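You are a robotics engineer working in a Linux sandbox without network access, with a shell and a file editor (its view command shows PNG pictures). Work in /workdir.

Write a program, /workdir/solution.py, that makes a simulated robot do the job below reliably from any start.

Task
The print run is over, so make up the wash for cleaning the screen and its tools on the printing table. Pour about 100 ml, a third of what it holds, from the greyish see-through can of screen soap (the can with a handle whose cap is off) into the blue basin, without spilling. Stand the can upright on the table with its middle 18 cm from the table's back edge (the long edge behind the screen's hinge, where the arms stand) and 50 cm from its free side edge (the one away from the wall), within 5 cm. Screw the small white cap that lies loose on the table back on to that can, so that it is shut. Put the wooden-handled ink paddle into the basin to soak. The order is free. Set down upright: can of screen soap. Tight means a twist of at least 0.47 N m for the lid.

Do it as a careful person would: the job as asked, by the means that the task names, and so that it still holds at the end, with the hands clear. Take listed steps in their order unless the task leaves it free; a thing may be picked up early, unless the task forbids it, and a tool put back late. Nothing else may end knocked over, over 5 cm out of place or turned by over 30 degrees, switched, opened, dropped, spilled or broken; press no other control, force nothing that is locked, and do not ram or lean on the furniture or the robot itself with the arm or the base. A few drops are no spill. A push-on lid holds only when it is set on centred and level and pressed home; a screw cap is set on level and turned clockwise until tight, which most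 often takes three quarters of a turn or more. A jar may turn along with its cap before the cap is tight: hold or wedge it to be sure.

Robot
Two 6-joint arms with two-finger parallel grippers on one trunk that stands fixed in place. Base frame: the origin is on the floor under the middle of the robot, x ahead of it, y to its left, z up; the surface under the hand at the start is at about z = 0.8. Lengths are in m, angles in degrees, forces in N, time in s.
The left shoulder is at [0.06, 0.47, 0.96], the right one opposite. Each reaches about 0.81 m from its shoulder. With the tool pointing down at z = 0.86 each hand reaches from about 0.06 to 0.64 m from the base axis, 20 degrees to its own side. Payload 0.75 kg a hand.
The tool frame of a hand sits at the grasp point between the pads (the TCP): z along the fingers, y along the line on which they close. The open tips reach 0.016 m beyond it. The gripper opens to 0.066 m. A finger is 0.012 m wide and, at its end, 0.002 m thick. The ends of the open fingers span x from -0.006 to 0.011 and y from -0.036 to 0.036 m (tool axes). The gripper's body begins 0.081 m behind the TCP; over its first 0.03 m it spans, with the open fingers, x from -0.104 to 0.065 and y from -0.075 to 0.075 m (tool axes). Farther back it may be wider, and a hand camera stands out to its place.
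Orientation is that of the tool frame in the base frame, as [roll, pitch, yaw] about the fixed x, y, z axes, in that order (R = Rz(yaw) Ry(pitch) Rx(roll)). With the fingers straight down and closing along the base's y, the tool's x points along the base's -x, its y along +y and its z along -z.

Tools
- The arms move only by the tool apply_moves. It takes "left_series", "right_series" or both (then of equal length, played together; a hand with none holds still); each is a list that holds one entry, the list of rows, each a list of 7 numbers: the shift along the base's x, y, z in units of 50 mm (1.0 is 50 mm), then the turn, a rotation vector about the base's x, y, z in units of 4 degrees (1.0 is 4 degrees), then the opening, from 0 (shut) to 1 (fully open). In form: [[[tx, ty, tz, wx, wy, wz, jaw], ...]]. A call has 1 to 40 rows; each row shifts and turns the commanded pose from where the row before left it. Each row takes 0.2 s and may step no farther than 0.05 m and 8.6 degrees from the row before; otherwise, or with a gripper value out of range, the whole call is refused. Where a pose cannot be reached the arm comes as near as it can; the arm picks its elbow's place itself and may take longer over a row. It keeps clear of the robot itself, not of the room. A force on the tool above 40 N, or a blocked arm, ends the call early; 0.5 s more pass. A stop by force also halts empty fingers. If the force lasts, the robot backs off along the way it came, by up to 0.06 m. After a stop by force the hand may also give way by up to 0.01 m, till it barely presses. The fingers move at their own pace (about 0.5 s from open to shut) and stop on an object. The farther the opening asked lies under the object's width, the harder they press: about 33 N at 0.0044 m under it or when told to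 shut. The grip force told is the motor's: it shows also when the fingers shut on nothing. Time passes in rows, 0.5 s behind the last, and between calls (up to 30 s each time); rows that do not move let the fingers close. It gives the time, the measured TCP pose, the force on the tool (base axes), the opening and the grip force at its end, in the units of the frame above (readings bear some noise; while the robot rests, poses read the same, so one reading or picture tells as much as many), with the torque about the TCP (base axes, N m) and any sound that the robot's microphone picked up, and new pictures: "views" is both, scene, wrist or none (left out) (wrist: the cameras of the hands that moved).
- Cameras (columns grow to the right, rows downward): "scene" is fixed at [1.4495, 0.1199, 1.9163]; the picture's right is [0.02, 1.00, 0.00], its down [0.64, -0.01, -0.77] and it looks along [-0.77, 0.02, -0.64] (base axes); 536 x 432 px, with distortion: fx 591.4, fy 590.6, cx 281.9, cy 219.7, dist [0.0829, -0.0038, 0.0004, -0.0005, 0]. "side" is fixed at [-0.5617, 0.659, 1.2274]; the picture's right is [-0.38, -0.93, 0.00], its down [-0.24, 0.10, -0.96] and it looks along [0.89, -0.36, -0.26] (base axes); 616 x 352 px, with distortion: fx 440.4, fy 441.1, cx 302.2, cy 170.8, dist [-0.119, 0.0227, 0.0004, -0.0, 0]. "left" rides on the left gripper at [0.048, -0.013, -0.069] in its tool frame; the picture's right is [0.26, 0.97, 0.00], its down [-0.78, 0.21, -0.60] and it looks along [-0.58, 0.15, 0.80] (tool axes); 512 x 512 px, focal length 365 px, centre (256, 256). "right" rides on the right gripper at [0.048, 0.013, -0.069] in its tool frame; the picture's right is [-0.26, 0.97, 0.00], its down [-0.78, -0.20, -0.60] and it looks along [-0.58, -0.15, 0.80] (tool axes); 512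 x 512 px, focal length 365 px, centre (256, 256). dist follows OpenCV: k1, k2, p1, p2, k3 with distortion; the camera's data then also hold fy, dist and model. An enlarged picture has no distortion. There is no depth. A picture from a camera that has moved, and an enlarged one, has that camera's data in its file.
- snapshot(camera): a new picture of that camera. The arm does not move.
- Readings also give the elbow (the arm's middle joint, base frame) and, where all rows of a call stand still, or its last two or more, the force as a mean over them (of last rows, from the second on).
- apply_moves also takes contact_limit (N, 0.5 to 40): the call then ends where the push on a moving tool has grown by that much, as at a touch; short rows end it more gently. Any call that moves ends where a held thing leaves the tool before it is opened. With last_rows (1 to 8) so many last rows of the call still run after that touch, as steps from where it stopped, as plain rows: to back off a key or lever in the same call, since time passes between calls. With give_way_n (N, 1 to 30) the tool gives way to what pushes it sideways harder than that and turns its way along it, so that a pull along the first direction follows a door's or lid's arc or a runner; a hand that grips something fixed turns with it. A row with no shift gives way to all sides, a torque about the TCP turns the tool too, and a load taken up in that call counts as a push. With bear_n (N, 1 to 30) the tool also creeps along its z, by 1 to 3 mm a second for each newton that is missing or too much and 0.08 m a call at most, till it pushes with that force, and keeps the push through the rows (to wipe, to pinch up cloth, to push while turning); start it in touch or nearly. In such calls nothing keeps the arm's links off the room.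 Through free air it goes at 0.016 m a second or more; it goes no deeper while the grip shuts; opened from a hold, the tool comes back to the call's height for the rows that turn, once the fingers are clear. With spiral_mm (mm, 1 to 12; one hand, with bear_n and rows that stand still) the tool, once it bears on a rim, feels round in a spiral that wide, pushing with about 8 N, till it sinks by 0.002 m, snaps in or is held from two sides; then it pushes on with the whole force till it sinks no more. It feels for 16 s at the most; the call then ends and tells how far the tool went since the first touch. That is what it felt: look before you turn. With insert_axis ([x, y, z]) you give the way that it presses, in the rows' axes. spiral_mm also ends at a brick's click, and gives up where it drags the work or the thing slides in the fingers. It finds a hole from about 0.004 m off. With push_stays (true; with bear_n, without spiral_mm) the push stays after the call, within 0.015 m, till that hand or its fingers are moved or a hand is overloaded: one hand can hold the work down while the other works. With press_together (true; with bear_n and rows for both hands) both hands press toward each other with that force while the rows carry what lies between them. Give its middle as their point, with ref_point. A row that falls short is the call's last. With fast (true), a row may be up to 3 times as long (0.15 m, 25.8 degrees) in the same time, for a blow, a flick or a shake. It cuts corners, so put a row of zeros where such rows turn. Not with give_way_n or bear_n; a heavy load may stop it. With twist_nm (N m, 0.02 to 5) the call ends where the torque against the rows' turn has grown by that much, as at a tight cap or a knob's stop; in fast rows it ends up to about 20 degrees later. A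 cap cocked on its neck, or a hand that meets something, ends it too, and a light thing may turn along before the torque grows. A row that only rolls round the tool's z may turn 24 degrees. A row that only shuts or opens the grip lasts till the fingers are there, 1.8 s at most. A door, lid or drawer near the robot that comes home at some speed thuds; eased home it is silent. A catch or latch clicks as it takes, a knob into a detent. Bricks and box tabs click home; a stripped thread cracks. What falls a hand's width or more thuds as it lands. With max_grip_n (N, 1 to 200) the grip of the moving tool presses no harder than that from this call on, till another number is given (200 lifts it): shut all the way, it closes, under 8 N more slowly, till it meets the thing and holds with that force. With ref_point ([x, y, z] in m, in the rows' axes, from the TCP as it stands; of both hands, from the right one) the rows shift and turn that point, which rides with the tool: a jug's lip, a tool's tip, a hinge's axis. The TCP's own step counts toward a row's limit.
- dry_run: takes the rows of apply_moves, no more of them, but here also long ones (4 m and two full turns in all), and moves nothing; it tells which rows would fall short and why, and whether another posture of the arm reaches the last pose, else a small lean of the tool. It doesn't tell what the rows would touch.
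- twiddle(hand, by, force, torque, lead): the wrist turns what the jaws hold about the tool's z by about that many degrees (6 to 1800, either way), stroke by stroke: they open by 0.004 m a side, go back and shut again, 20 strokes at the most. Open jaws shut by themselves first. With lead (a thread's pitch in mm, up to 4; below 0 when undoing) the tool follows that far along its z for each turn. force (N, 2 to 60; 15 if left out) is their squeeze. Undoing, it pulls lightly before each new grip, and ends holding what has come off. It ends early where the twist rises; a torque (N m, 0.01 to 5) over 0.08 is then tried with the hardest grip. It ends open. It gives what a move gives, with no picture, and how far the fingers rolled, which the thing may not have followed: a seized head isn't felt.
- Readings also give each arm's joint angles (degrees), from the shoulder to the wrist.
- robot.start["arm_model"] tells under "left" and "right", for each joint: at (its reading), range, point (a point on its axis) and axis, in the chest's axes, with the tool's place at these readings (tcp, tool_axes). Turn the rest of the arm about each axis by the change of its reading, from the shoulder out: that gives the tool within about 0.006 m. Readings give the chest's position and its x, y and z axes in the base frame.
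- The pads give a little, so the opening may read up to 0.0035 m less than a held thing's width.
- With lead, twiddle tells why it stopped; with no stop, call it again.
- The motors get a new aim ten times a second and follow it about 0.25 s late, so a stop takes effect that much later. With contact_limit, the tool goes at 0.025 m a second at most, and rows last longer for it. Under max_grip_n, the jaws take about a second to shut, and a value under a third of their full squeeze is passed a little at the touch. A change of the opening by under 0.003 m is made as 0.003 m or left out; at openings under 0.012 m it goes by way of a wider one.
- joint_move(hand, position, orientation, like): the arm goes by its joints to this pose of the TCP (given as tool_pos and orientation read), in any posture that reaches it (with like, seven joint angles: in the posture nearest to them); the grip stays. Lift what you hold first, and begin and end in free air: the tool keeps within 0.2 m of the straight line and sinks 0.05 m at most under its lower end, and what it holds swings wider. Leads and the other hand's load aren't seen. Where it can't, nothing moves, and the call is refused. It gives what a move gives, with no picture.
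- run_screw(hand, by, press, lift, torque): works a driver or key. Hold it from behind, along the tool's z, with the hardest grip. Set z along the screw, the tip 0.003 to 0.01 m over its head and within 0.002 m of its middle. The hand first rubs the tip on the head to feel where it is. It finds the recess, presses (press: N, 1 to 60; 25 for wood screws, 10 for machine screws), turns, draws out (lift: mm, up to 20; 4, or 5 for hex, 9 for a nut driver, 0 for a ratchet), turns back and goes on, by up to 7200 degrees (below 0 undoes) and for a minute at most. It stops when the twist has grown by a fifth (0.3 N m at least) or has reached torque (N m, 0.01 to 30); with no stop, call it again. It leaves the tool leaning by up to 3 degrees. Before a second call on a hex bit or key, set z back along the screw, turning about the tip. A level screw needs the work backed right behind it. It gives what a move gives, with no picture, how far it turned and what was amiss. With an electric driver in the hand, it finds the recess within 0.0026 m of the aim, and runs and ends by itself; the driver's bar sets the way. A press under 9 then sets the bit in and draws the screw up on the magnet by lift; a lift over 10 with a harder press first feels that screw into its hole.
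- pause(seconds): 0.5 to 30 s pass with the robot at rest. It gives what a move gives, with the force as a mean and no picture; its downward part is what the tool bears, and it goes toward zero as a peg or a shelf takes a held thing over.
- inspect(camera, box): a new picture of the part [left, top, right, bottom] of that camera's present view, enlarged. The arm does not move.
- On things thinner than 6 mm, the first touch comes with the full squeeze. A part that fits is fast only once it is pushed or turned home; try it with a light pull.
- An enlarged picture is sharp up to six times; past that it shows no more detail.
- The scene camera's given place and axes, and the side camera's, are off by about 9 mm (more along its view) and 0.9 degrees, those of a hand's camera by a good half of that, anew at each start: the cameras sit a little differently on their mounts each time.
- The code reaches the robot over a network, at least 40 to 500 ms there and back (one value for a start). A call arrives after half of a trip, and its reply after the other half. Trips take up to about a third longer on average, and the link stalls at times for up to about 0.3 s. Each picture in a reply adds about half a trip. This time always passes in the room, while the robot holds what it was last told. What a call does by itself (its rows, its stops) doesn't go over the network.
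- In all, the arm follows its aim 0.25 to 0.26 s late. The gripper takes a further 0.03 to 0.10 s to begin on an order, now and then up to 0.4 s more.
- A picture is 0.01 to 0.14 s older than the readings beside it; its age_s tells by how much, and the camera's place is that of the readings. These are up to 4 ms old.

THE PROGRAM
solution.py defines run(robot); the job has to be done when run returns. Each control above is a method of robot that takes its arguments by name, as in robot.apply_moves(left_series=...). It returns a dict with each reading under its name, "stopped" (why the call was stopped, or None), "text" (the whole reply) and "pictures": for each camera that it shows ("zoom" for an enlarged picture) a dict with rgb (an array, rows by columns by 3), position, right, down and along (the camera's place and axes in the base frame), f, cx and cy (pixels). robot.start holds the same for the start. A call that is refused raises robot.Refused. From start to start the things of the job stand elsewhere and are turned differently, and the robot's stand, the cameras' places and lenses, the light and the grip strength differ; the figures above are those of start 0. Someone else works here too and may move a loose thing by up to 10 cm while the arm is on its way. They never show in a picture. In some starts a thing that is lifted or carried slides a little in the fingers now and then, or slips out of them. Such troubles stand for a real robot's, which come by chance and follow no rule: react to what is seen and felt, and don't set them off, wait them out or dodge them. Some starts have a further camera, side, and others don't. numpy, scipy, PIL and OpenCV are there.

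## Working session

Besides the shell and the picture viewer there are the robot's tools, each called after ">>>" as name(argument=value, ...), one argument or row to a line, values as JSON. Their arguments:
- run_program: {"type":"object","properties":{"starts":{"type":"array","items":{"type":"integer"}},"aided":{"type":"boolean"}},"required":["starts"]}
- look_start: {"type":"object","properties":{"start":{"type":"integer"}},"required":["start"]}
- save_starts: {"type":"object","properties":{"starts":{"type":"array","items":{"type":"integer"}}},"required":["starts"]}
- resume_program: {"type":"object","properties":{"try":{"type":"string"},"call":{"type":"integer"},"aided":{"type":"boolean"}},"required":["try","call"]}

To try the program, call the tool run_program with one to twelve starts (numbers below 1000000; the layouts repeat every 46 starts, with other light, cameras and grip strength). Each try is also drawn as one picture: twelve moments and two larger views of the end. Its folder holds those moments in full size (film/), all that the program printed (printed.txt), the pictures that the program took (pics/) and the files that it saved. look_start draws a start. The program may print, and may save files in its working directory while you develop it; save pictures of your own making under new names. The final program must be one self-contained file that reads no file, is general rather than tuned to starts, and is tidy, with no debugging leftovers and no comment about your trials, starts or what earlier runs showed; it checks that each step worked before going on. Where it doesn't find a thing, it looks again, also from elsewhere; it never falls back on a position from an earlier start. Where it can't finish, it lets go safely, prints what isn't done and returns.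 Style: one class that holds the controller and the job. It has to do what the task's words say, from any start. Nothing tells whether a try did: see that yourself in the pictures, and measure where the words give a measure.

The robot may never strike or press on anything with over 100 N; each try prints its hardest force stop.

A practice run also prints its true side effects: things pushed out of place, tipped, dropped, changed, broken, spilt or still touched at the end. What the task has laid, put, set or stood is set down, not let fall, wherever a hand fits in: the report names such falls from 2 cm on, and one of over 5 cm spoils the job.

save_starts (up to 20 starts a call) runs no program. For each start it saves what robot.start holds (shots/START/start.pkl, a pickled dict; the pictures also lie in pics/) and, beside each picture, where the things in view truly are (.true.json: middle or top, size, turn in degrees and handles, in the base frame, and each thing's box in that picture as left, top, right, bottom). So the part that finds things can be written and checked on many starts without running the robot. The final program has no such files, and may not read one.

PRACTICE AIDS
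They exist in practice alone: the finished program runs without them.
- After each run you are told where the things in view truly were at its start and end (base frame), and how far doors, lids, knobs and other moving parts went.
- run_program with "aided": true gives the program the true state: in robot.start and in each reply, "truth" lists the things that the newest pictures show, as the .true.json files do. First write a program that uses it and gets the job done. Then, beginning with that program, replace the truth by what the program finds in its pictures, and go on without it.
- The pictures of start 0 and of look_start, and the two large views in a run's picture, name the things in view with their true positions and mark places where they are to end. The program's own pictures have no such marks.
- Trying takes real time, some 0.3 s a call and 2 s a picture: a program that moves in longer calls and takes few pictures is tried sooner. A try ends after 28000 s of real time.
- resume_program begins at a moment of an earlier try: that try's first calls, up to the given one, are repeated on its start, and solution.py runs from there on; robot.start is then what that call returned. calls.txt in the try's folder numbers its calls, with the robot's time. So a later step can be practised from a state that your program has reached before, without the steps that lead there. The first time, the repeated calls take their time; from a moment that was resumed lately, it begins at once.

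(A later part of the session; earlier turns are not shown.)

```bash
cd /workdir && ls && wc -l src/*.py && cat mk.sh && cat src/a_head.py src/a_const.py
```

```text
base.py
cur.py
dev.py
dev_old.py
e1.py
e10.py
e11.py
e12.py
e13.py
e14.py
e15.py
e16.py
e17.py
e18.py
e19.py
e2.py
e20.py
e3.py
e4.py
e5.py
e6.py
e7.py
e8.py
e9.py
ed.py
f1.py
f2.py
inhand.pkl
k1.py
last.sh
lev.py
lib.py
m1.py
mk.sh
mont.py
mouth.pkl
n.sh
nom.pkl
o1.py
off.py
p1.py
pics
post.sh
q1.py
q10.py
q11.py
q12.py
q13.py
q14.py
q15.py
q16.py
q17.py
q18.py
q19.py
q2.py
q20.py
q21.py
q21all.sh
q22.py
q23.py
q24.py
q25.py
q26.py
q27.py
q28.py
q29.py
q3.py
q30.py
q31.py
q32.py
q33.py
q34.py
q35.py
q36.py
q37.py
q38.py
q39.py
q4.py
q40.py
q41.py
q42.py
q43.py
q44.py
q45.py
q46.py
q47.py
q48.py
q49.py
q5.py
q50.py
q51.py
q52.py
q53.py
q54.py
q55.py
q56.py
q57.py
q58.py
q59.py
q6.py
q7.py
q8.py
q9.py
reg.py
rel.sh
runs
shots
sm.sh
sol_before_tidy.py
solution.py
src
src_bak_a
src_bak_b
src_bak_c
src_bak_d
src_bak_e
start0
tab.py
tops.pkl
tops_ref.pkl
v
weak.pkl
  111 src/a_const.py
  284 src/a_head.py
  417 src/b_1motion.py
  158 src/b_2sight.py
  184 src/b_3can.py
  131 src/b_4pour.py
  180 src/b_5pick.py
  171 src/b_6cap.py
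   27 src/b_7job.py
    3 src/z_run.py
 1666 total
#!/bin/bash
cd /workdir; cat src/a_head.py > solution.py; for f in src/a_const.py src/b_*.py; do cat $f >> solution.py; done
if [ -n "$1" ]; then cat dev.py $1 >> solution.py; else cat src/z_run.py >> solution.py; fi
python3 -c "import ast;ast.parse(open('solution.py').read())"; cp solution.py cur.py
"""Make up the screen wash: pour the soap, soak the paddle, cap the can and stand it in its place.

The arms' readings are off by millimetres and degrees, so the hand cameras are located on the
speckled table top, and all poses are planned in the frame of that map. Lengths in m, angles in degrees.
"""
from contextlib import suppress
from types import SimpleNamespace

import cv2
import numpy as np
from scipy.ndimage import map_coordinates
from scipy.optimize import least_squares
from scipy.spatial.transform import Rotation

UP = np.array([0.0, 0.0, 1.0])
SIDE = {"left": 1, "right": -1}
TURNS = np.arange(0, 360, 15)

# The arm: link lengths, the upper arm's built-in bend, and the joint ranges that are used.
UPPER_ARM, FOREARM, HAND, UPPER_BEND = 0.3059, 0.3, 0.2, 11.31
JOINT_LOW = np.array([-170, -100, 20, -170, 3, -170])
JOINT_HIGH = np.array([170, 66, 172, 170, 122, 170])
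ROLL_END = 160
# The angles of the elbow, without and with load, and of the wrist down to which an arm moves with ease.
FREE_BEND, LOADED_BEND, WRIST_BEND = 52, 72, 21

# The hand in tool axes: the fingertips' corners, and the point between the pads that holds flat things.
OPENING, TIP = 0.066, 0.0168
TIP_CORNERS = np.array([[x, 0, TIP] for x in (-0.002, 0.008)])
PINCH = np.array([0.003, 0, 0.011])
# Points on the outside of the open hand: fingers; body, the bracket on its back and wrist.
FINGER_POINTS = np.array([[x, side * y, z] for side in (-1, 1) for x, y, z in
                          ((0.003, 0.036, TIP), (0.018, 0.052, -0.03), (-0.018, 0.045, -0.03))])
BODY_POINTS = np.array([[x, y, z] for z in (-0.081, -0.135) for x, y in
                        ((0.065, -0.03), (0.065, 0.03), (0.03, -0.075), (0.03, 0.075), (-0.035, -0.075),
                         (-0.035, 0.075), (-0.104, -0.03), (-0.104, 0.03), (-0.06, 0), (0, 0))]
                       + [[x, y, z] for z in (-0.18, -0.24) for x, y in ((0.04, 0), (-0.04, 0), (0, 0.04), (0, -0.04))])
HAND_POINTS = np.vstack([FINGER_POINTS, BODY_POINTS])

# The table's height, the front of the arms' platform, and the depth of the strip that is free for the job.
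TABLE_Z, PLATFORM_EDGE, FREE_DEPTH = 0.8, 0.22, 0.29
# Places from which the left hand looks over the table (x, y, z, heading, lean); the right one mirrors them.
SURVEY = [(0.26, 0.36, 1.16, -10, -11), (0.28, 0.125, 1.115, -15, -7), (0.39, 0.16, 1.06, -30, -6),
          (0.45, 0.30, 1.08, -75, -5)]
SURVEY_SHIFTS = np.array([[0, 0, 0], [-0.015, 0.02, -0.02], [0.02, 0.04, -0.015]])

# The sizes of the things, and their widths where they are gripped.
BASIN_RADIUS, BASIN_FLOOR, BASIN_HEIGHT = 0.15, 0.11, 0.113
CAN_HEIGHT, CAN_RADIUS = 0.163, 0.055
CAP_RADIUS, CAP_HEIGHT, CAP_SEAT, THREAD_PITCH = 0.019, 0.016, 0.169, 0.003
PADDLE_HALF, PADDLE_PINCH = 0.11, -0.02
WIDTH = {"neck": 0.03, "handle": 0.016, "cap": 0.036, "paddle": 0.019}
# The can, its handle on the x side: points just inside it, along its handle, and on its body's outline.
CAN_POINTS = np.array([[reach * np.cos(angle), reach * np.sin(angle), z] for z in (0.006, 0.045, 0.085, 0.117)
                       for angle, reach in zip(np.radians(TURNS[::3]), (0.039, 0.049) * 4)]
                      + [[x, y, 0.16] for x, y in ((0.013, 0), (0, 0.013), (-0.013, 0), (0, -0.013))])
HANDLE_POINTS = np.array([[x, 0, z] for x, z in ((0.04, 0.139), (0.048, 0.138), (0.056, 0.135), (0.062, 0.129),
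                                                 (0.064, 0.12), (0.064, 0.11), (0.064, 0.1), (0.06, 0.09))])
CAN_OUTLINE = np.array([[x * (0.025 + 0.018 * np.cos(angle)), y * (0.025 + 0.018 * np.sin(angle)), z]
                        for x in (-1, 1) for y in (-1, 1) for z in (0.004, 0.116)
                        for angle in np.radians([0, 30, 60, 90])])
# Round edges as they show: weight, depth under the top, radius of the bright and of the dark side, least contrast.
MOUTH_RINGS = [(0.5, 0, 0.0157, 0.0146, 0.05), (0.5, 0, 0.0157, 0.0168, 0.05), (0.3, 0.02, 0.0155, 0.0131, 0.4)]
CAP_RINGS = [(1, 0, 0.018, 0.02, 0.4)]

# Grips on the can's neck, all closing along a level line: lean, roll, height of the TCP. The last is for pouring.
NECK_GRIPS = np.array([(0, 180, 0.161), (20, 0, 0.161), (20, 180, 0.161), (40, 180, 0.16), (60, 180, 0.157),
                       (75, 180, 0.154)])
# The height at which the can is carried, the arm's sag under it, and the length of a pinch's straight approach.
LIFT, SAG, APPROACH = 0.04, 0.035, 0.11
# What one more move of the can costs in a plan.
MOVE_PRICE = 0.5

# The can's place, from the corner of the table's back edge and free side edge.
GOAL = np.array([0.18, 0.5, 0])
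# Millilitres: to pour, to the square metre of the pool's radius, and to the degree of the can's tilt.
DOSE, POOL_VOLUME, TILT_VOLUME = 100, 8200, 13.5
# Twists in N m: where the cap begins to bind, where it counts as tight, and where turning ends.
SNUG_TWIST, TIGHT_TWIST, FIRM_TWIST = 0.3, 0.55, 0.8


# ---- geometry ----

def turn(vector):
    """Rotation matrices of rotation vectors in degrees."""
    vector = np.asarray(vector, float)
    return Rotation.from_rotvec(np.radians(vector.reshape(-1, 3))).as_matrix().reshape(*vector.shape, 3)


def turn_of(matrix):
    return np.degrees(Rotation.from_matrix(matrix).as_rotvec())


def spin(angle):
    """Rotation about the upright."""
    return turn(np.multiply.outer(angle, UP))


def nod(angle):
    return turn(np.multiply.outer(angle, [0, 1, 0]))


def heading(angle):
    angle = np.radians(angle)
    return np.stack([np.cos(angle), np.sin(angle), np.zeros_like(angle)], -1)


def bearing(vector):
    return np.degrees(np.arctan2(vector[..., 1], vector[..., 0]))


def wrap(angle):
    return (angle + 180.0) % 360.0 - 180.0


def span(a, b):
    """Distance seen from above."""
    return np.hypot(a[..., 0] - b[..., 0], a[..., 1] - b[..., 1])


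def at_height(point, height):
    return point * [1, 1, 0] + np.multiply.outer(TABLE_Z + height, UP)


def combinations(*choices):
    """Flat arrays that together run through all combinations of the choices."""
    return [axis.ravel() for axis in np.meshgrid(*choices, indexing="ij")]


def attitude(toward, lean=0.0, roll=0.0):
    """Tool axes for fingers that point down and lean toward a heading; unrolled, the camera is below them."""
    return spin(toward) @ nod(180 - lean) @ spin(roll)


# ---- the arms ----

def shoulder(hand):
    return np.array([0.06, 0.47 * SIDE[hand], 0.96])


def joints_for(hand, p, R):
    """The six joint angles for tool poses; where a pose is too far, the elbow is out of its range."""
    w = p - HAND * R[..., 2] - shoulder(hand)
    d = np.clip(np.linalg.norm(w, axis=-1), 0.02, UPPER_ARM + FOREARM - 1e-6)
    slope = np.arctan2(np.hypot(w[..., 0], w[..., 1]), w[..., 2])
    upper = np.degrees(slope - np.arccos((UPPER_ARM**2 + d * d - FOREARM**2) / (2 * UPPER_ARM * d)))
    fore = np.degrees(slope + np.arccos((FOREARM**2 + d * d - UPPER_ARM**2) / (2 * FOREARM * d)))
    M = np.swapaxes(spin(bearing(w)) @ nod(fore), -1, -2) @ R
    wrist = np.degrees([np.arctan2(M[..., 1, 2], M[..., 0, 2]), np.arccos(np.clip(M[..., 2, 2], -1, 1)),
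                        np.arctan2(M[..., 2, 1], -M[..., 2, 0])])
    return np.stack([bearing(w), upper - UPPER_BEND, fore - upper + UPPER_BEND, *wrist], -1)


def joint_margin(q):
    """How many degrees the joints stay inside their ranges."""
    return np.minimum(q - JOINT_LOW, JOINT_HIGH - q).min(-1)


def pose_for(hand, q):
    """Tool poses at joint angles."""
    base = spin(q[..., 0])
    fore = base @ nod(q[..., 1] + q[..., 2])
    R = fore @ spin(q[..., 3]) @ nod(q[..., 4]) @ spin(q[..., 5])
    elbow = shoulder(hand) + UPPER_ARM * (base @ nod(q[..., 1] + UPPER_BEND))[..., 2]
    return elbow + FOREARM * fore[..., 2] + HAND * R[..., 2], R


def between(a, b, step, step_turn, least=1):
    """Evenly spaced poses from after a up to b."""
    shift, swing = b[0] - a[0], turn_of(b[1] @ a[1].T)
    count = int(np.ceil(max(1, least, np.linalg.norm(shift) / step, np.linalg.norm(swing) / step_turn)))
    return [(a[0] + shift * k / count, turn(swing * k / count) @ a[1]) for k in range(1, count + 1)]


def in_pose(p, R, points):
    """Points of a body, for each of its poses."""
    return p[..., None, :] + points @ np.swapaxes(R, -1, -2)


# ---- pictures ----

def camera(picture):
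    u, _, v = np.linalg.svd(np.column_stack([picture["right"], picture["down"], picture["along"]]))
    return SimpleNamespace(p=np.array(picture["position"], float), R=u @ v, f=picture["f"],
                           c=np.array([picture["cx"], picture["cy"]]) - 0.5, rgb=picture["rgb"])


def placed(cam, p, R):
    return SimpleNamespace(**{**vars(cam), "p": p, "R": R})


def nudged(cam, x):
    return placed(cam, cam.p + x[:3], turn(x[3:]) @ cam.R)


def project(cam, points):
    local = (points - cam.p) @ cam.R
    return cam.c + cam.f * local[..., :2] / np.maximum(local[..., 2:], 1e-3)


def on_plane(cam, pixels, height=0.0):
    """Where the rays of pixels meet the level plane at a height over the table."""
    flat = (pixels - cam.c) / cam.f
    rays = np.concatenate([flat, np.ones_like(flat[..., :1])], -1) @ cam.R.T
    return cam.p + rays * (TABLE_Z + height - cam.p[2]) / np.minimum(rays[..., 2:], -1e-3)


def sample(image, pixels, outside=None):
    """Bilinear values of a one-channel image."""
    mode = {"mode": "nearest"} if outside is None else {"cval": outside}
    return map_coordinates(image, [pixels[..., 1], pixels[..., 0]], order=1, output=np.float32, **mode)


def blur(image, sigma):
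    return cv2.GaussianBlur(image, (0, 0), sigma)


def grid(x0, x1, y0, y1, step, height=0.0):
    """Points of a level raster: rows along x, columns along y."""
    x, y = np.meshgrid(np.arange(x0, x1, step), np.arange(y0, y1, step), indexing="ij")
    return np.dstack([x, y, np.full_like(x, TABLE_Z + height)])


def rectify(cam, image, points):
    """An image of the camera resampled at a raster of points, and where those are in view."""
    pixels = project(cam, points).astype(np.float32)
    seen = cv2.remap(cam.clear, pixels, None, cv2.INTER_NEAREST) > 0
    return cv2.remap(image, pixels, None, cv2.INTER_LINEAR), seen


def finger_corners(side, width):
    """Outline of a finger in tool axes: root and tip of its near edge, tip and root of its far edge."""
    y = side * width / 2
    near, far = np.array([0.0079, y + side * 0.0022, TIP]), np.array([-0.0019, y, TIP])
    return np.array([near + 0.06 * np.array([0.2153, side * 0.3959, -1]), near,
                     far, far + 0.075 * np.array([-0.3425, side * 0.091, -1])])


def table_features(cam, step=0.001):
    """Pixels, descriptors and supposed places of the speckles that a picture shows on the table."""
    points = grid(0.22, 0.70, max(-0.6, cam.p[1] - 0.45), min(0.7, cam.p[1] + 0.45), step)
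    height = cam.p[2] - TABLE_Z
    grey = cv2.cvtColor(cam.rgb, cv2.COLOR_RGB2GRAY).astype(np.float32)
    flat, seen = rectify(cam, blur(grey, max(0.3, 0.35 * step * cam.f / height)), points)
    seen &= np.linalg.norm(points - cam.p, axis=2) < min(0.65, 3.2 * height)
    mask = cv2.erode(seen.astype(np.uint8), np.ones((7, 7), np.uint8))
    weight = mask.astype(np.float32)
    mean = blur(flat * weight, 15) / (blur(weight, 15) + 1e-3)
    flat = np.where(seen, np.clip(100 * flat / (mean + 1), 0, 255), 100).astype(np.uint8)
    sift = cv2.SIFT_create(contrastThreshold=0.015)
    spots = {(round(k.pt[0], 1), round(k.pt[1], 1)): k for k in sift.detect(flat, mask)}
    for spot in spots.values():
        spot.angle = 0
    spots, words = sift.compute(flat, list(spots.values()))
    if not spots:
        return SimpleNamespace(pixels=np.zeros((0, 2)), words=np.zeros((0, 128), np.float32), places=np.zeros((0, 3)))
    places = points[0, 0] + step * np.array([[k.pt[1] - 0.25, k.pt[0] - 0.25, 0] for k in spots])
    return SimpleNamespace(pixels=project(cam, places), words=words, places=places)


def match_features(a, b, reach=0.08):
    """Index pairs of features that are alike, near each other and agree with one plane."""
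    none = np.zeros(0, int), np.zeros(0, int)
    if min(len(a.words), len(b.words)) < 15:
        return none
    pa, pb = a.places[:, :2].astype(np.float32), b.places[:, :2].astype(np.float32)
    pairs = []
    for start in range(0, len(pa), 400):
        rows = slice(start, start + 400)
        cost = (a.words[rows] ** 2).sum(1)[:, None] + (b.words**2).sum(1) - 2 * a.words[rows] @ b.words.T
        cost[np.hypot(pa[rows, :1] - pb[:, 0], pa[rows, 1:] - pb[:, 1]) > reach] = 1e9
        best, least = cost.argmin(1), cost.min(1)
        cost[np.hypot(pb[best, :1] - pb[:, 0], pb[best, 1:] - pb[:, 1]) < 0.004] = 1e9
        good = np.flatnonzero((least < 0.64 * cost.min(1)) & (least < 1e8))
        pairs.append(np.column_stack([good + start, best[good]]))
    i, j = np.vstack(pairs).T
    if len(i) < 15:
        return none
    plane, agree = cv2.findHomography(pa[i], pb[j], cv2.RANSAC, 0.0012)
    if plane is None or agree.sum() < 15:
        return none
    return i[agree.ravel() > 0], j[agree.ravel() > 0]


def best_of(score, start, reach, step, rounds=3):
    """A grid search that closes in on the best parameters; gives them and their score."""
    best, reach, step = (np.array(values, float) for values in (start, reach, step))
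    for _ in range(rounds):
        offsets = [size * np.arange(-count, count + 1) for size, count in zip(step, np.round(reach / step))]
        trials = best + np.column_stack(combinations(*offsets))
        scores = np.concatenate([score(part) for part in np.array_split(trials, len(trials) // 2000 + 1)])
        best, reach, step = trials[scores.argmax()], np.minimum(reach, step), step / 2
    return best, scores.max()


def by_turn(costs):
    """From costs by place and heading of a hand: costs by place, turn of the can, and heading before that turn."""
    return np.stack([np.roll(costs, -k, 1) for k in range(costs.shape[1])], 1)


def mosaic(cams, channel, points):
    """The mean of a channel of several pictures at a level raster, and where any of them shows it."""
    total, weight = np.zeros((2, *points.shape[:2]), np.float32)
    for cam in cams:
        values, seen = rectify(cam, getattr(cam, channel), points)
        share = seen * ((cam.p[2] - points[..., 2]) / np.linalg.norm(points - cam.p, axis=2)) ** 4
        total += share * values
        weight += share
    return total / (weight + 1e-6), weight > 0.01


def match_flat(view, points, pattern, size, angles=(0,), near=None):
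    """Place, turn and likeness of the best fit of a flat pattern to the seen part of a level raster."""
    seen = view[1].astype(np.float32)
    image, step = view[0] * seen, points[1, 0, 0] - points[0, 0, 0]
    steps = step * np.arange(-round(size / step), round(size / step) + 1)
    local = np.dstack([*np.meshgrid(steps, steps, indexing="ij"), np.zeros((len(steps),) * 2)])
    best = None
    for angle in angles:
        along, across, _ = np.moveaxis(local @ spin(angle), 2, 0)
        values, used = pattern(along, across)
        kernels = [(values**power * used / used.sum()).astype(np.float32) for power in range(3)]
        share, a, aa, b, bb, ab = (
            cv2.filter2D(source, -1, kernels[power], borderType=cv2.BORDER_CONSTANT)
            for source, power in ((seen, 0), (seen, 1), (seen, 2), (image, 0), (image**2, 0), (image, 1)))
        spread_a = np.maximum(aa * share - a**2, 0) + 1e-4
        spread_b = np.maximum(bb * share - b**2, 0) + 0.01 * share**2 + 1e-4
        likeness = (ab * share - a * b) / np.sqrt(spread_a * spread_b) * np.interp(share, [0.15, 0.4, 1], [0, 0.9, 1])
        if near is not None:
            likeness -= np.maximum(span(points, near) - 0.01, 0)
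        if best is None or likeness.max() > best[2]:
            best = at_height(points.reshape(-1, 3)[likeness.argmax()], 0), angle, likeness.max()
    return best


def disc(radius, inner, outer):
    """A bright disc, of which a ring counts."""
    return lambda u, v: (1.0 * (np.hypot(u, v) < radius), (np.hypot(u, v) >= inner) & (np.hypot(u, v) < outer))


def paddle_pattern(along, across):
    """The paddle's brightness: a light handle and a lighter blade."""
    half = np.interp(along, [0.031, 0.052], [0.010, 0.018])
    inside = (np.abs(along) < PADDLE_HALF) & (np.abs(across) < half)
    used = (np.abs(along) < PADDLE_HALF + 0.012) & (np.abs(across) < half + 0.012)
    return inside * np.where(along > 0.031, 1.0, 0.55), used


def olive(cam, green):
    """How like the can's colour each pixel is, from -1 to 1, given how green it has to be."""
    return np.clip(np.minimum((cam.green - green) / 0.035, cam.dull_yellow), -1, 1) * cam.clear


def contrast(cam, bright, dark, scale):
    """How much brighter a picture is at points than at their partners, from -1 to 1 (points on the last axis)."""
    a, b = project(cam, bright), project(cam, dark)
    seen = sample(cam.clear, a, 0) * sample(cam.clear, b, 0)
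    return (seen * np.tanh((sample(cam.shade, a) - sample(cam.shade, b)) / scale)).mean(-1)


def find_circle(cam, rings, guess, reach, depth, axes=np.eye(3)):
    """The middle of a round top, sought round a guess across its plane and along the line of sight; None if unseen.

    An edge that lies under the top may be hidden, so it counts only where it shows.
    """
    spokes = heading(np.arange(0, 360, 7.5)) @ axes.T
    ways = np.array([axes[:, 0], axes[:, 1], (guess - cam.p) / np.linalg.norm(guess - cam.p)])

    def score(x):
        total = 0
        for weight, below, bright, dark, scale in rings:
            middles = (guess + x @ ways - below * axes[:, 2])[:, None]
            edge = contrast(cam, middles + bright * spokes, middles + dark * spokes, scale)
            total += weight * (np.maximum(edge, 0) if below else edge)
        return total

    x, best = best_of(score, np.zeros(3), [reach, reach, depth], [0.0008, 0.0008, max(0.002, depth / 5)])
    return guess + x @ ways if best > 0.38 else None


def find_held_cap(cam, guess):
    """The middle of the pinched cap's top in tool axes, from its outline against the background; None if unseen."""
    angles = np.r_[-50:51:5, 70:291:5]
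    spokes, drop = heading(angles), np.outer(angles < 60, CAP_HEIGHT * UP)

    def score(tops):
        inside, outside = (project(cam, tops[:, None] + drop + radius * spokes) for radius in (0.0182, 0.0192))
        steps = [(sample(image, inside) - sample(image, outside)) / scale
                 for image, scale in ((cam.shade, 0.3), (cam.green, 0.1))]
        return np.tanh(np.hypot(*steps)).mean(1)

    top, best = best_of(score, guess * [1, 0, 1], [0.007, 0.002, 0.008], [0.0007, 0.0007, 0.001])
    return top if best > 0.6 else None
```

```bash
cd /workdir && cat src/b_1motion.py
```

```text
class WashJob:
    """The controller of both arms, what it knows of the table, and the steps of the job."""

    def __init__(self, robot):
        self.robot = robot
        self.state = dict(robot.start)
        self.aim = {hand: self.reading(hand) for hand in SIDE}
        self.jaw = {hand: 1.0 for hand in SIDE}
        self.error = {hand: (np.zeros(3), np.eye(3)) for hand in SIDE}
        self.mount = {hand: None for hand in SIDE}
        self.sweeps = {hand: 0 for hand in SIDE}
        self.failed = {hand: [] for hand in SIDE}
        self.table_colour = {}
        self.map = self.basin = self.can = self.cap = self.paddle = None
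        self.back_edge, self.side_edge = PLATFORM_EDGE, None
        self.held = self.pinched = None
        self.can_fell = False
        self.loaded_bend = LOADED_BEND
        self.stowed, self.taken = set(), {}
        self.can_height, self.poured, self.flow_tilt = CAN_HEIGHT, 0, None

    # ---- moving ----

    def call(self, name, **arguments):
        try:
            reply = getattr(self.robot, name)(**arguments)
        except self.robot.Refused as refusal:
            raise RuntimeError(f"the robot refused: {refusal}") from refusal
        self.state.update(reply)
        return reply

    def reading(self, hand):
        angles = self.state[hand + "_orientation"]
        return np.array(self.state[hand + "_tool_pos"]), Rotation.from_euler("xyz", angles, degrees=True).as_matrix()

    def width(self, hand):
        return self.state[hand + "_gripper_width"]

    def joints(self, hand):
        return np.delete(self.state[hand + "_joint angles"], 2) * [-SIDE[hand], 1, 1, -SIDE[hand], 1, -SIDE[hand]]

    def as_true(self, hand, pose):
        shift, swing = self.error[hand]
        return pose[0] + shift, swing @ pose[1]

    def as_read(self, hand, pose):
        shift, swing = self.error[hand]
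        return pose[0] - shift, swing.T @ pose[1]

    def where(self, hand):
        return self.as_true(hand, self.reading(hand))

    def sag(self, hand):
        """How far a hand hangs below its aim."""
        return self.aim[hand][0][2] - self.reading(hand)[0][2]

    def room(self, points, can=True):
        """The least distance of points (on the last axis) from the table, its clutter, the basin and the can."""
        height = points[..., 2] - TABLE_Z
        free = height - np.where(points[..., 0] > self.back_edge + FREE_DEPTH, 0.07, 0.012)
        free = np.minimum(free, np.maximum(height - 0.06, points[..., 0] - PLATFORM_EDGE))
        posts = [(self.basin, BASIN_RADIUS, BASIN_HEIGHT)]
        if can and self.can is not None:
            handle = self.can.place + 0.055 * heading(self.can.yaw)
            posts += [(self.can.place, CAN_RADIUS, CAN_HEIGHT), (handle, 0.02, 0.145)]
        for place, radius, top in posts:
            if place is not None:
                free = np.minimum(free, np.maximum(height - top, span(points, place) - radius))
        return free.min(-1)

    def way_costs(self, hand, p, R, load):
        """A cost for ways of the hand (poses on the last axis): infinite if out of reach.

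        A stretched elbow costs much, above all under load, because the arm then sags and misreads forces.
        """
        q = joints_for(hand, *self.as_read(hand, (p, R)))
        margin, bend = joint_margin(q).min(-1), q[..., 2]
        lack = np.maximum(np.where(load, self.loaded_bend, FREE_BEND) - bend, 0).max(-1)
        straight = np.maximum(WRIST_BEND - q[..., 4], 0).max(-1)
        smooth = np.abs(np.diff(q, axis=-2)).max((-1, -2)) < 60
        possible = smooth & (margin > 7) & (bend > 40 * np.array(load)).all(-1)
        return np.where(possible, 3 / np.clip(margin, 7, 30) + lack**2 / 180 + straight**2 / 22, np.inf)

    def ease(self, hand, p, R, load=True):
        """The cost of ways, with shares for coming near the table or the basin, and for grips that have failed."""
        room = self.room(in_pose(p, R, BODY_POINTS), can=False).min(-1)
        cramped = np.interp(room, [0.016, 0.025, 0.035, 0.06], [4, 0.4, 0.23, 0.13], np.inf)
        cost = self.way_costs(hand, p, R, load) + cramped
        for place, axes in self.failed[hand]:
            cost += ((np.linalg.norm(p - place, axis=-1) < 0.02) & ((R * axes).sum((-1, -2)) > 2.97)).any(-1)
        return cost

    def play(self, hand, aims, rest=0, **options):
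        """Command one row for each aim (in the readings' frame). True if nothing ended it early."""
        rows, (p, R) = [], self.aim[hand]
        for p_next, R_next in aims:
            rows.append([*map(float, (p_next - p) / 0.05), *map(float, turn_of(R_next @ R.T) / 4), self.jaw[hand]])
            p, R = p_next, R_next
        rows += [[0.0] * 6 + [self.jaw[hand]]] * rest
        for start in range(0, len(rows), 40):
            reply = self.call("apply_moves", **{hand + "_series": [rows[start:start + 40]]}, **options)
            if reply["stopped"] or "out of reach" in reply["text"]:
                self.aim[hand] = self.reading(hand)
                return False
        self.aim[hand] = p, R
        return True

    def follow(self, hand, poses, step=0.025, step_turn=6.0, **options):
        """Go straight from pose to pose, slowly where the arm's big joints have far to go."""
        aims = [self.aim[hand]]
        for pose in poses:
            goal = self.as_read(hand, pose)
            swing = np.abs(joints_for(hand, *goal) - joints_for(hand, *aims[-1]))[:3].max()
            aims += between(aims[-1], goal, step, step_turn, swing / 3)
        return self.play(hand, aims[1:], **options)

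    def shift(self, hand, by, **options):
        p, R = self.as_true(hand, self.aim[hand])
        return self.follow(hand, [(p + by, R)], **options)

    def arched_way(self, hand, pose):
        """Aims that take a hand to a pose by turning its joints evenly, its elbow kept bent, arching over things."""
        start = np.r_[joints_for(hand, *self.aim[hand])[:3], self.joints(hand)[3:]]
        end = joints_for(hand, *self.as_read(hand, pose))
        if joint_margin(end) < -10:
            raise RuntimeError(f"the {hand} arm cannot reach a place")
        end = np.clip(end, JOINT_LOW, JOINT_HIGH)
        shares = np.linspace(0, 1, int(np.abs(end - start).max()) + 12)[:, None]
        hump = np.minimum(1, 3.5 * np.sin(np.pi * shares))
        q = start + shares * (end - start)
        q += np.maximum(FREE_BEND + 5 - q[:, 2:3], 0) * hump * [0, -0.8, 1, 0, 0, 0]
        best = None
        for arch in (0, 4, 8, 12, 18, 25, 35):
            p, R = pose_for(hand, q - arch * hump * [0, 1, 0, 0, 0, 0])
            if arch and span(p - HAND * R[..., 2], shoulder(hand)).min() < 0.08:
                break
            room = self.room(in_pose(*self.as_true(hand, (p, R)), HAND_POINTS))
            spare = (room - np.minimum(0.04, min(room[0], room[-1]) - 0.003)).min()
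            if best is None or spare > best[0]:
                best = spare, list(zip(p, R))
            if spare >= 0:
                break
        aims, way = [self.aim[hand]], best[1]
        for now, following in zip(way, way[1:] + [None]):
            if following is None or len(between(aims[-1], following, 0.04, 8.0)) > 1:
                aims += between(aims[-1], now, 0.04, 8.0)
        return aims[1:]

    def travel(self, hand, pose, rest=0):
        """Take an empty or lightly loaded hand to a pose; if it is stopped, it rises, draws in and tries again."""
        for _ in range(4):
            through = self.play(hand, self.arched_way(hand, pose), rest=rest)
            p, R = self.where(hand)
            if through or (np.linalg.norm(p - pose[0]) < 0.015 and np.linalg.norm(turn_of(R @ pose[1].T)) < 6):
                return
            inward = np.interp(self.joints(hand)[2], [30, LOADED_BEND], [0.06, 0])
            self.shift(hand, 0.04 * UP + inward * heading(bearing(shoulder(hand) - p)))
        raise RuntimeError(f"the {hand} arm was stopped on its way")

    def reach(self, hand, pose, within=0.0015, tries=5, step=0.015):
        """Go straight to a pose and take out what sag and friction leave between the hand and it."""
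        for _ in range(tries):
            p, R = self.where(hand)
            miss, swing = pose[0] - p, turn_of(pose[1] @ R.T)
            if np.linalg.norm(miss) < within and np.linalg.norm(swing) < 600 * within:
                return True
            p, R = self.as_true(hand, self.aim[hand])
            gain = 1.0 if np.linalg.norm(miss) > 0.012 else 0.8
            if not self.follow(hand, [(p + gain * miss, turn(gain * swing) @ R)], step=step, rest=1):
                break
        return False

    def touch_down(self, hand, pose):
        """Reach a pose just over the table. Fingertips that meet the table sooner are not pressed on to it."""
        self.reach(hand, pose, tries=1)
        for _ in range(3):
            level, aimed = self.where(hand)[0][2], self.aim[hand][0][2]
            self.reach(hand, pose, tries=1)
            asked = aimed - self.aim[hand][0][2]
            if asked > 0.003 and level - self.where(hand)[0][2] < asked / 4:
                self.shift(hand, (asked + 0.003) * UP, rest=1)
                break

    def grip(self, hand, opening):
        """Open or shut the fingers; gives the width at which they end."""
        self.jaw[hand] = float(np.clip(opening / OPENING, 0, 1))
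        if not self.play(hand, [], rest=4):
            self.play(hand, [], rest=4)
        return self.width(hand)

    def seize(self, hand, width):
        """Shut the fingers. True if they meet something of the width expected."""
        self.taken[hand] = self.where(hand)
        return abs(self.grip(hand, 0) - width) < 0.004

    def holds(self, hand):
        return self.jaw[hand] == 0 and self.width(hand) > 0.008

    def rise(self, hand, level):
        """Raise a hand to a level, however much its arm sags. It stops if it loses what it holds."""
        loaded = self.holds(hand)
        for _ in range(4):
            missing = level - self.where(hand)[0][2]
            if missing < 0.008 or self.holds(hand) != loaded:
                break
            self.shift(hand, (missing + 0.01) * UP, step=0.015, rest=1)

    def bring(self, hand, pose, **options):
        """Reach a pose with the held thing; a hand that has lost it stays where it is."""
        if self.holds(hand):
            self.reach(hand, pose, **options)

    def let_go(self, hand, opening=OPENING):
        self.grip(hand, opening)
        self.jaw[hand] = 1.0
        p, R = self.where(hand)
        self.rise(hand, min(self.hover(p, R)[2], p[2] + 0.14))

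    def put_back(self, hand):
        """Return what a hand holds to where it was taken, and let go."""
        p, (home, home_R) = self.where(hand)[0], self.taken[hand]
        if self.holds(hand) and np.linalg.norm(p - home) > 0.02:
            height = p[2] - TABLE_Z + 0.04
            self.rise(hand, TABLE_Z + height)
            self.travel(hand, (at_height(home, height), home_R))
            self.bring(hand, (home + 0.02 * UP, home_R), tries=2)
            self.bring(hand, (home, home_R), tries=2)
        self.let_go(hand)

    def make_room_for(self, hand):
        other, = set(SIDE) - {hand}
        if not self.holds(other):
            self.park(other)

    def park(self, hand):
        place = np.array([0.27, 0.45 * SIDE[hand], 1.12])
        if np.linalg.norm(self.where(hand)[0] - place) > 0.04:
            self.travel(hand, (place, attitude(0)))

    # ---- locating the hand cameras ----

    def picture(self, hand):
        """A picture of a hand camera, placed in the tool's axes, with its fingers masked."""
        cam = camera(self.call("snapshot", camera=hand)["pictures"][hand])
        p, R = self.reading(hand)
        cam = placed(cam, *(self.mount[hand] or (R.T @ (cam.p - p), R.T @ cam.R)))
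        cam.hand, cam.reading, cam.width = hand, (p, R), self.width(hand)
        return self.masked(cam)

    @staticmethod
    def masked(cam):
        cam.clear = np.ones(cam.rgb.shape[:2], np.uint8)
        for side in (-1, 1):
            corners = finger_corners(side, cam.width)
            roots = corners[[0, 3]] + [0, side * 0.03, 0]
            outline = cv2.convexHull(project(cam, np.vstack([corners, roots])).astype(np.int32))
            cv2.fillConvexPoly(cam.clear, outline, 0)
        cam.clear = cv2.erode(cam.clear, np.ones((9, 9), np.uint8), borderValue=0)
        return cam

    def in_room(self, cam):
        p, R = self.as_true(cam.hand, cam.reading)
        return placed(cam, p + R @ cam.p, R @ cam.R)

    def learn_error(self, cam):
        """From a located picture: how far its hand truly is from where it was read."""
        mount_p, mount_R = self.mount[cam.hand]
        R = cam.R @ mount_R.T
        self.error[cam.hand] = cam.p - R @ mount_p - cam.reading[0], R @ cam.reading[1].T

    def learn_mount(self, pictures):
        """Find how a camera sits on its hand from the outline of the open fingers."""
        cam = pictures[0]
        shade = blur(np.mean([np.log(c.rgb.mean(2) + 10) for c in pictures], 0).astype(np.float32), 0.8)
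        points, onward = [], []
        for side in (-1, 1):
            root, near, far, far_root = finger_corners(side, OPENING)
            for a, b, first, last in ((root, near, 0.63, 0.97), (near, far, 0.3, 0.85), (far, far_root, 0.03, 0.53)):
                points += [a + t * (b - a) for t in np.linspace(first, last, 12)]
                onward += [side * (b - a) * 1e-3] * 12
        points, onward = np.array(points), np.array(onward)
        along = project(cam, points + onward) - project(cam, points)
        out = along[:, ::-1] * [-1, 1] / np.linalg.norm(along, axis=1)[:, None]
        shifts = np.mgrid[-16:17:2, -16:17:2, -16:17:2].reshape(3, -1).T * 1e-3
        pixels = project(cam, points - shifts[:, None])
        sharpness = np.clip(sample(shade, pixels + 4 * out) - sample(shade, pixels - 4 * out), -0.5, 0.5)
        x, spread = np.r_[shifts[sharpness.mean(1).argmax()], 0, 0, 0], np.array([0.005] * 3 + [0.3] * 3)

        def misses(x, edge, sure):
            return np.r_[2 * sure * ((project(nudged(cam, x), points) - edge) * out).sum(1), x / spread]

        for reach in (9, 5, 3):
            steps = np.arange(-reach, reach + 0.1, 0.25)
            probes = project(nudged(cam, x), points)[:, None] + out[:, None] * steps[:, None]
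            rise = sample(shade, probes + 0.7 * out[:, None]) - sample(shade, probes - 0.7 * out[:, None])
            edge, sure = probes[np.arange(len(points)), rise.argmax(1)], rise.max(1) > 0.1
            x = least_squares(misses, x, x_scale=spread, loss="soft_l1", args=(edge, sure)).x
        cam = nudged(cam, x)
        self.mount[cam.hand] = cam.p, cam.R

    def build_map(self, cams):
        """Fit the places of overlapping pictures to each other and keep their speckles as a map."""
        features = [table_features(cam) for cam in cams]
        links = []
        for a in range(len(cams)):
            for b in range(a):
                i, j = match_features(features[a], features[b])
                keep = slice(None, None, len(i) // 60 + 1)
                if len(i) >= 25:
                    links.append((a, b, features[a].pixels[i[keep]], features[b].pixels[j[keep]]))
        spread = np.tile([0.005] * 3 + [4.0] * 3, len(cams))

        def misses(x):
            moved = [nudged(cam, part) for cam, part in zip(cams, x.reshape(-1, 6))]
            return [(project(moved[b], on_plane(moved[a], ua)) - ub).ravel() for a, b, ua, ub in links]

        x = np.zeros(len(spread))
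        while links:
            x = least_squares(lambda x: np.concatenate(misses(x) + [x / spread]), x, x_scale=spread, max_nfev=20).x
            sizes = [np.sqrt(np.mean(miss**2)) for miss in misses(x)]
            if max(sizes) < 1.2:
                break
            del links[int(np.argmax(sizes))]
        linked = sorted({k for link in links for k in link[:2]})
        if {cams[k].hand for k in linked} != set(SIDE):
            raise RuntimeError("the hand cameras do not make out the table top")
        cams = [nudged(cam, part) for cam, part in zip(cams, x.reshape(-1, 6))]
        self.map = SimpleNamespace(words=np.vstack([features[k].words for k in linked]),
                                   places=np.vstack([on_plane(cams[k], features[k].pixels) for k in linked]))
        for k in linked:
            self.learn_error(cams[k])
        return [cams[k] for k in linked]

    def look(self, hand):
        """A picture located on the map; where the table shows, it renews the hand's error."""
        cam = self.tinted(self.in_room(self.picture(hand)))
        found = table_features(cam)
        i, j = match_features(found, self.map)
        spread = np.array([0.008] * 3 + [2.5] * 3)

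        def misses(x):
            return np.r_[(project(nudged(cam, x), self.map.places[j]) - found.pixels[i]).ravel(), x / spread]

        cam.located = False
        if len(i) >= 20:
            rough = least_squares(misses, np.zeros(6), x_scale=spread)
            fit = least_squares(misses, rough.x, x_scale=spread, loss="soft_l1")
            if np.median(np.abs(fit.fun)) < 1.0 and np.abs(fit.x / spread).max() < 6:
                cam = nudged(cam, fit.x)
                cam.located = True
                self.learn_error(cam)
        return cam

    def view(self, hand, target, eyes, costs):
        """Look at a target from the cheapest of the camera places that the hand can take; None if there is none."""
        mount_p, mount_R = self.mount[hand]
        pixel_ray = mount_R @ [0, -0.28, 0.96]
        across = np.cross(pixel_ray, [0, 1, 0]) / np.linalg.norm(np.cross(pixel_ray, [0, 1, 0]))
        k, roll = combinations(np.arange(len(eyes)), np.arange(0, 360, 15))
        sight = target - eyes[k]
        slope = np.degrees(np.arctan2(np.hypot(sight[:, 0], sight[:, 1]), sight[:, 2]))
        R = spin(bearing(sight)) @ nod(slope) @ spin(roll) @ np.array([across, np.cross(pixel_ray, across), pixel_ray])
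        p = eyes[k] - R @ mount_p
        q = joints_for(hand, *self.as_read(hand, (p, R)))
        cost = costs[k] + np.abs(q - self.joints(hand)).max(1) / 400 + np.maximum(FREE_BEND - q[:, 2], 0) ** 2 / 600
        cost[(joint_margin(q) < 4) | (q[:, 4] < WRIST_BEND - 5)] = np.inf
        cost[self.room(in_pose(p, R, HAND_POINTS)) < 0.03] = np.inf
        if not np.isfinite(cost.min()):
            return None
        self.travel(hand, (p[cost.argmin()], R[cost.argmin()]), rest=3)
        return self.look(hand)

    def view_from(self, hand, target, side, slope, distance, leeway=(60, 25, 0.12)):
        """Look at a target from about a bearing, a slope over the level and a distance."""
        steps = combinations(np.linspace(-1, 1, 9), np.linspace(-1, 1, 5), np.linspace(0, 1, 3))
        sides, slopes, distances = (np.column_stack(steps) * leeway + [side, slope, distance]).T
        eyes = target + distances[:, None] * (spin(sides) @ nod(90 - slopes))[..., 2]
        return self.view(hand, target, eyes, np.square(steps).sum(0))

    def close_up(self, cam, target, half):
        """An enlarged picture of what a hand camera, still in place, shows round a target."""
        size = cam.rgb.shape[0]
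        reach = min(max(half * cam.f / np.linalg.norm(target - cam.p), 43), size / 2)
        middle = np.clip(project(cam, target), reach, size - reach)
        box = [int(v) for v in (*(middle - reach), *(middle + reach))]
        zoom = camera(self.call("inspect", camera=cam.hand, box=box)["pictures"]["zoom"])
        zoom.hand, zoom.width = cam.hand, cam.width
        pixels = np.dstack(np.meshgrid(np.arange(zoom.rgb.shape[1]), np.arange(zoom.rgb.shape[0])))
        zoom.clear = (sample(cam.clear, cam.c + (pixels - zoom.c) * cam.f / zoom.f) > 0.5).astype(np.uint8)
        return self.tinted(placed(zoom, cam.p, cam.R))

    def sweep(self, hand, take):
        """Pictures of the whole table by one hand, each time from somewhat other places."""
        cams, side = [], SIDE[hand]
        aside = SURVEY_SHIFTS[self.sweeps[hand] % len(SURVEY_SHIFTS)]
        self.sweeps[hand] += 1
        for other in SIDE:
            self.park(other)
        for *place, toward, lean in SURVEY:
            pose = (place + aside) * [1, side, 1], attitude(side * toward, lean)
            self.travel(hand, self.as_true(hand, pose), rest=2)
            cams.append(take(hand))
        return cams

    def survey(self):
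        """Look over the table with both hands; calibrate their cameras and map the table."""
        cams = []
        for hand in SIDE:
            taken = self.sweep(hand, self.picture)
            self.learn_mount(taken)
            cams += [self.in_room(self.masked(placed(cam, *self.mount[hand]))) for cam in taken]
        cams = self.build_map(cams)
        self.learn_colour(cams)
        cams = [self.tinted(cam) for cam in cams]
        self.find_edges(cams)
        self.take_stock(cams)
```

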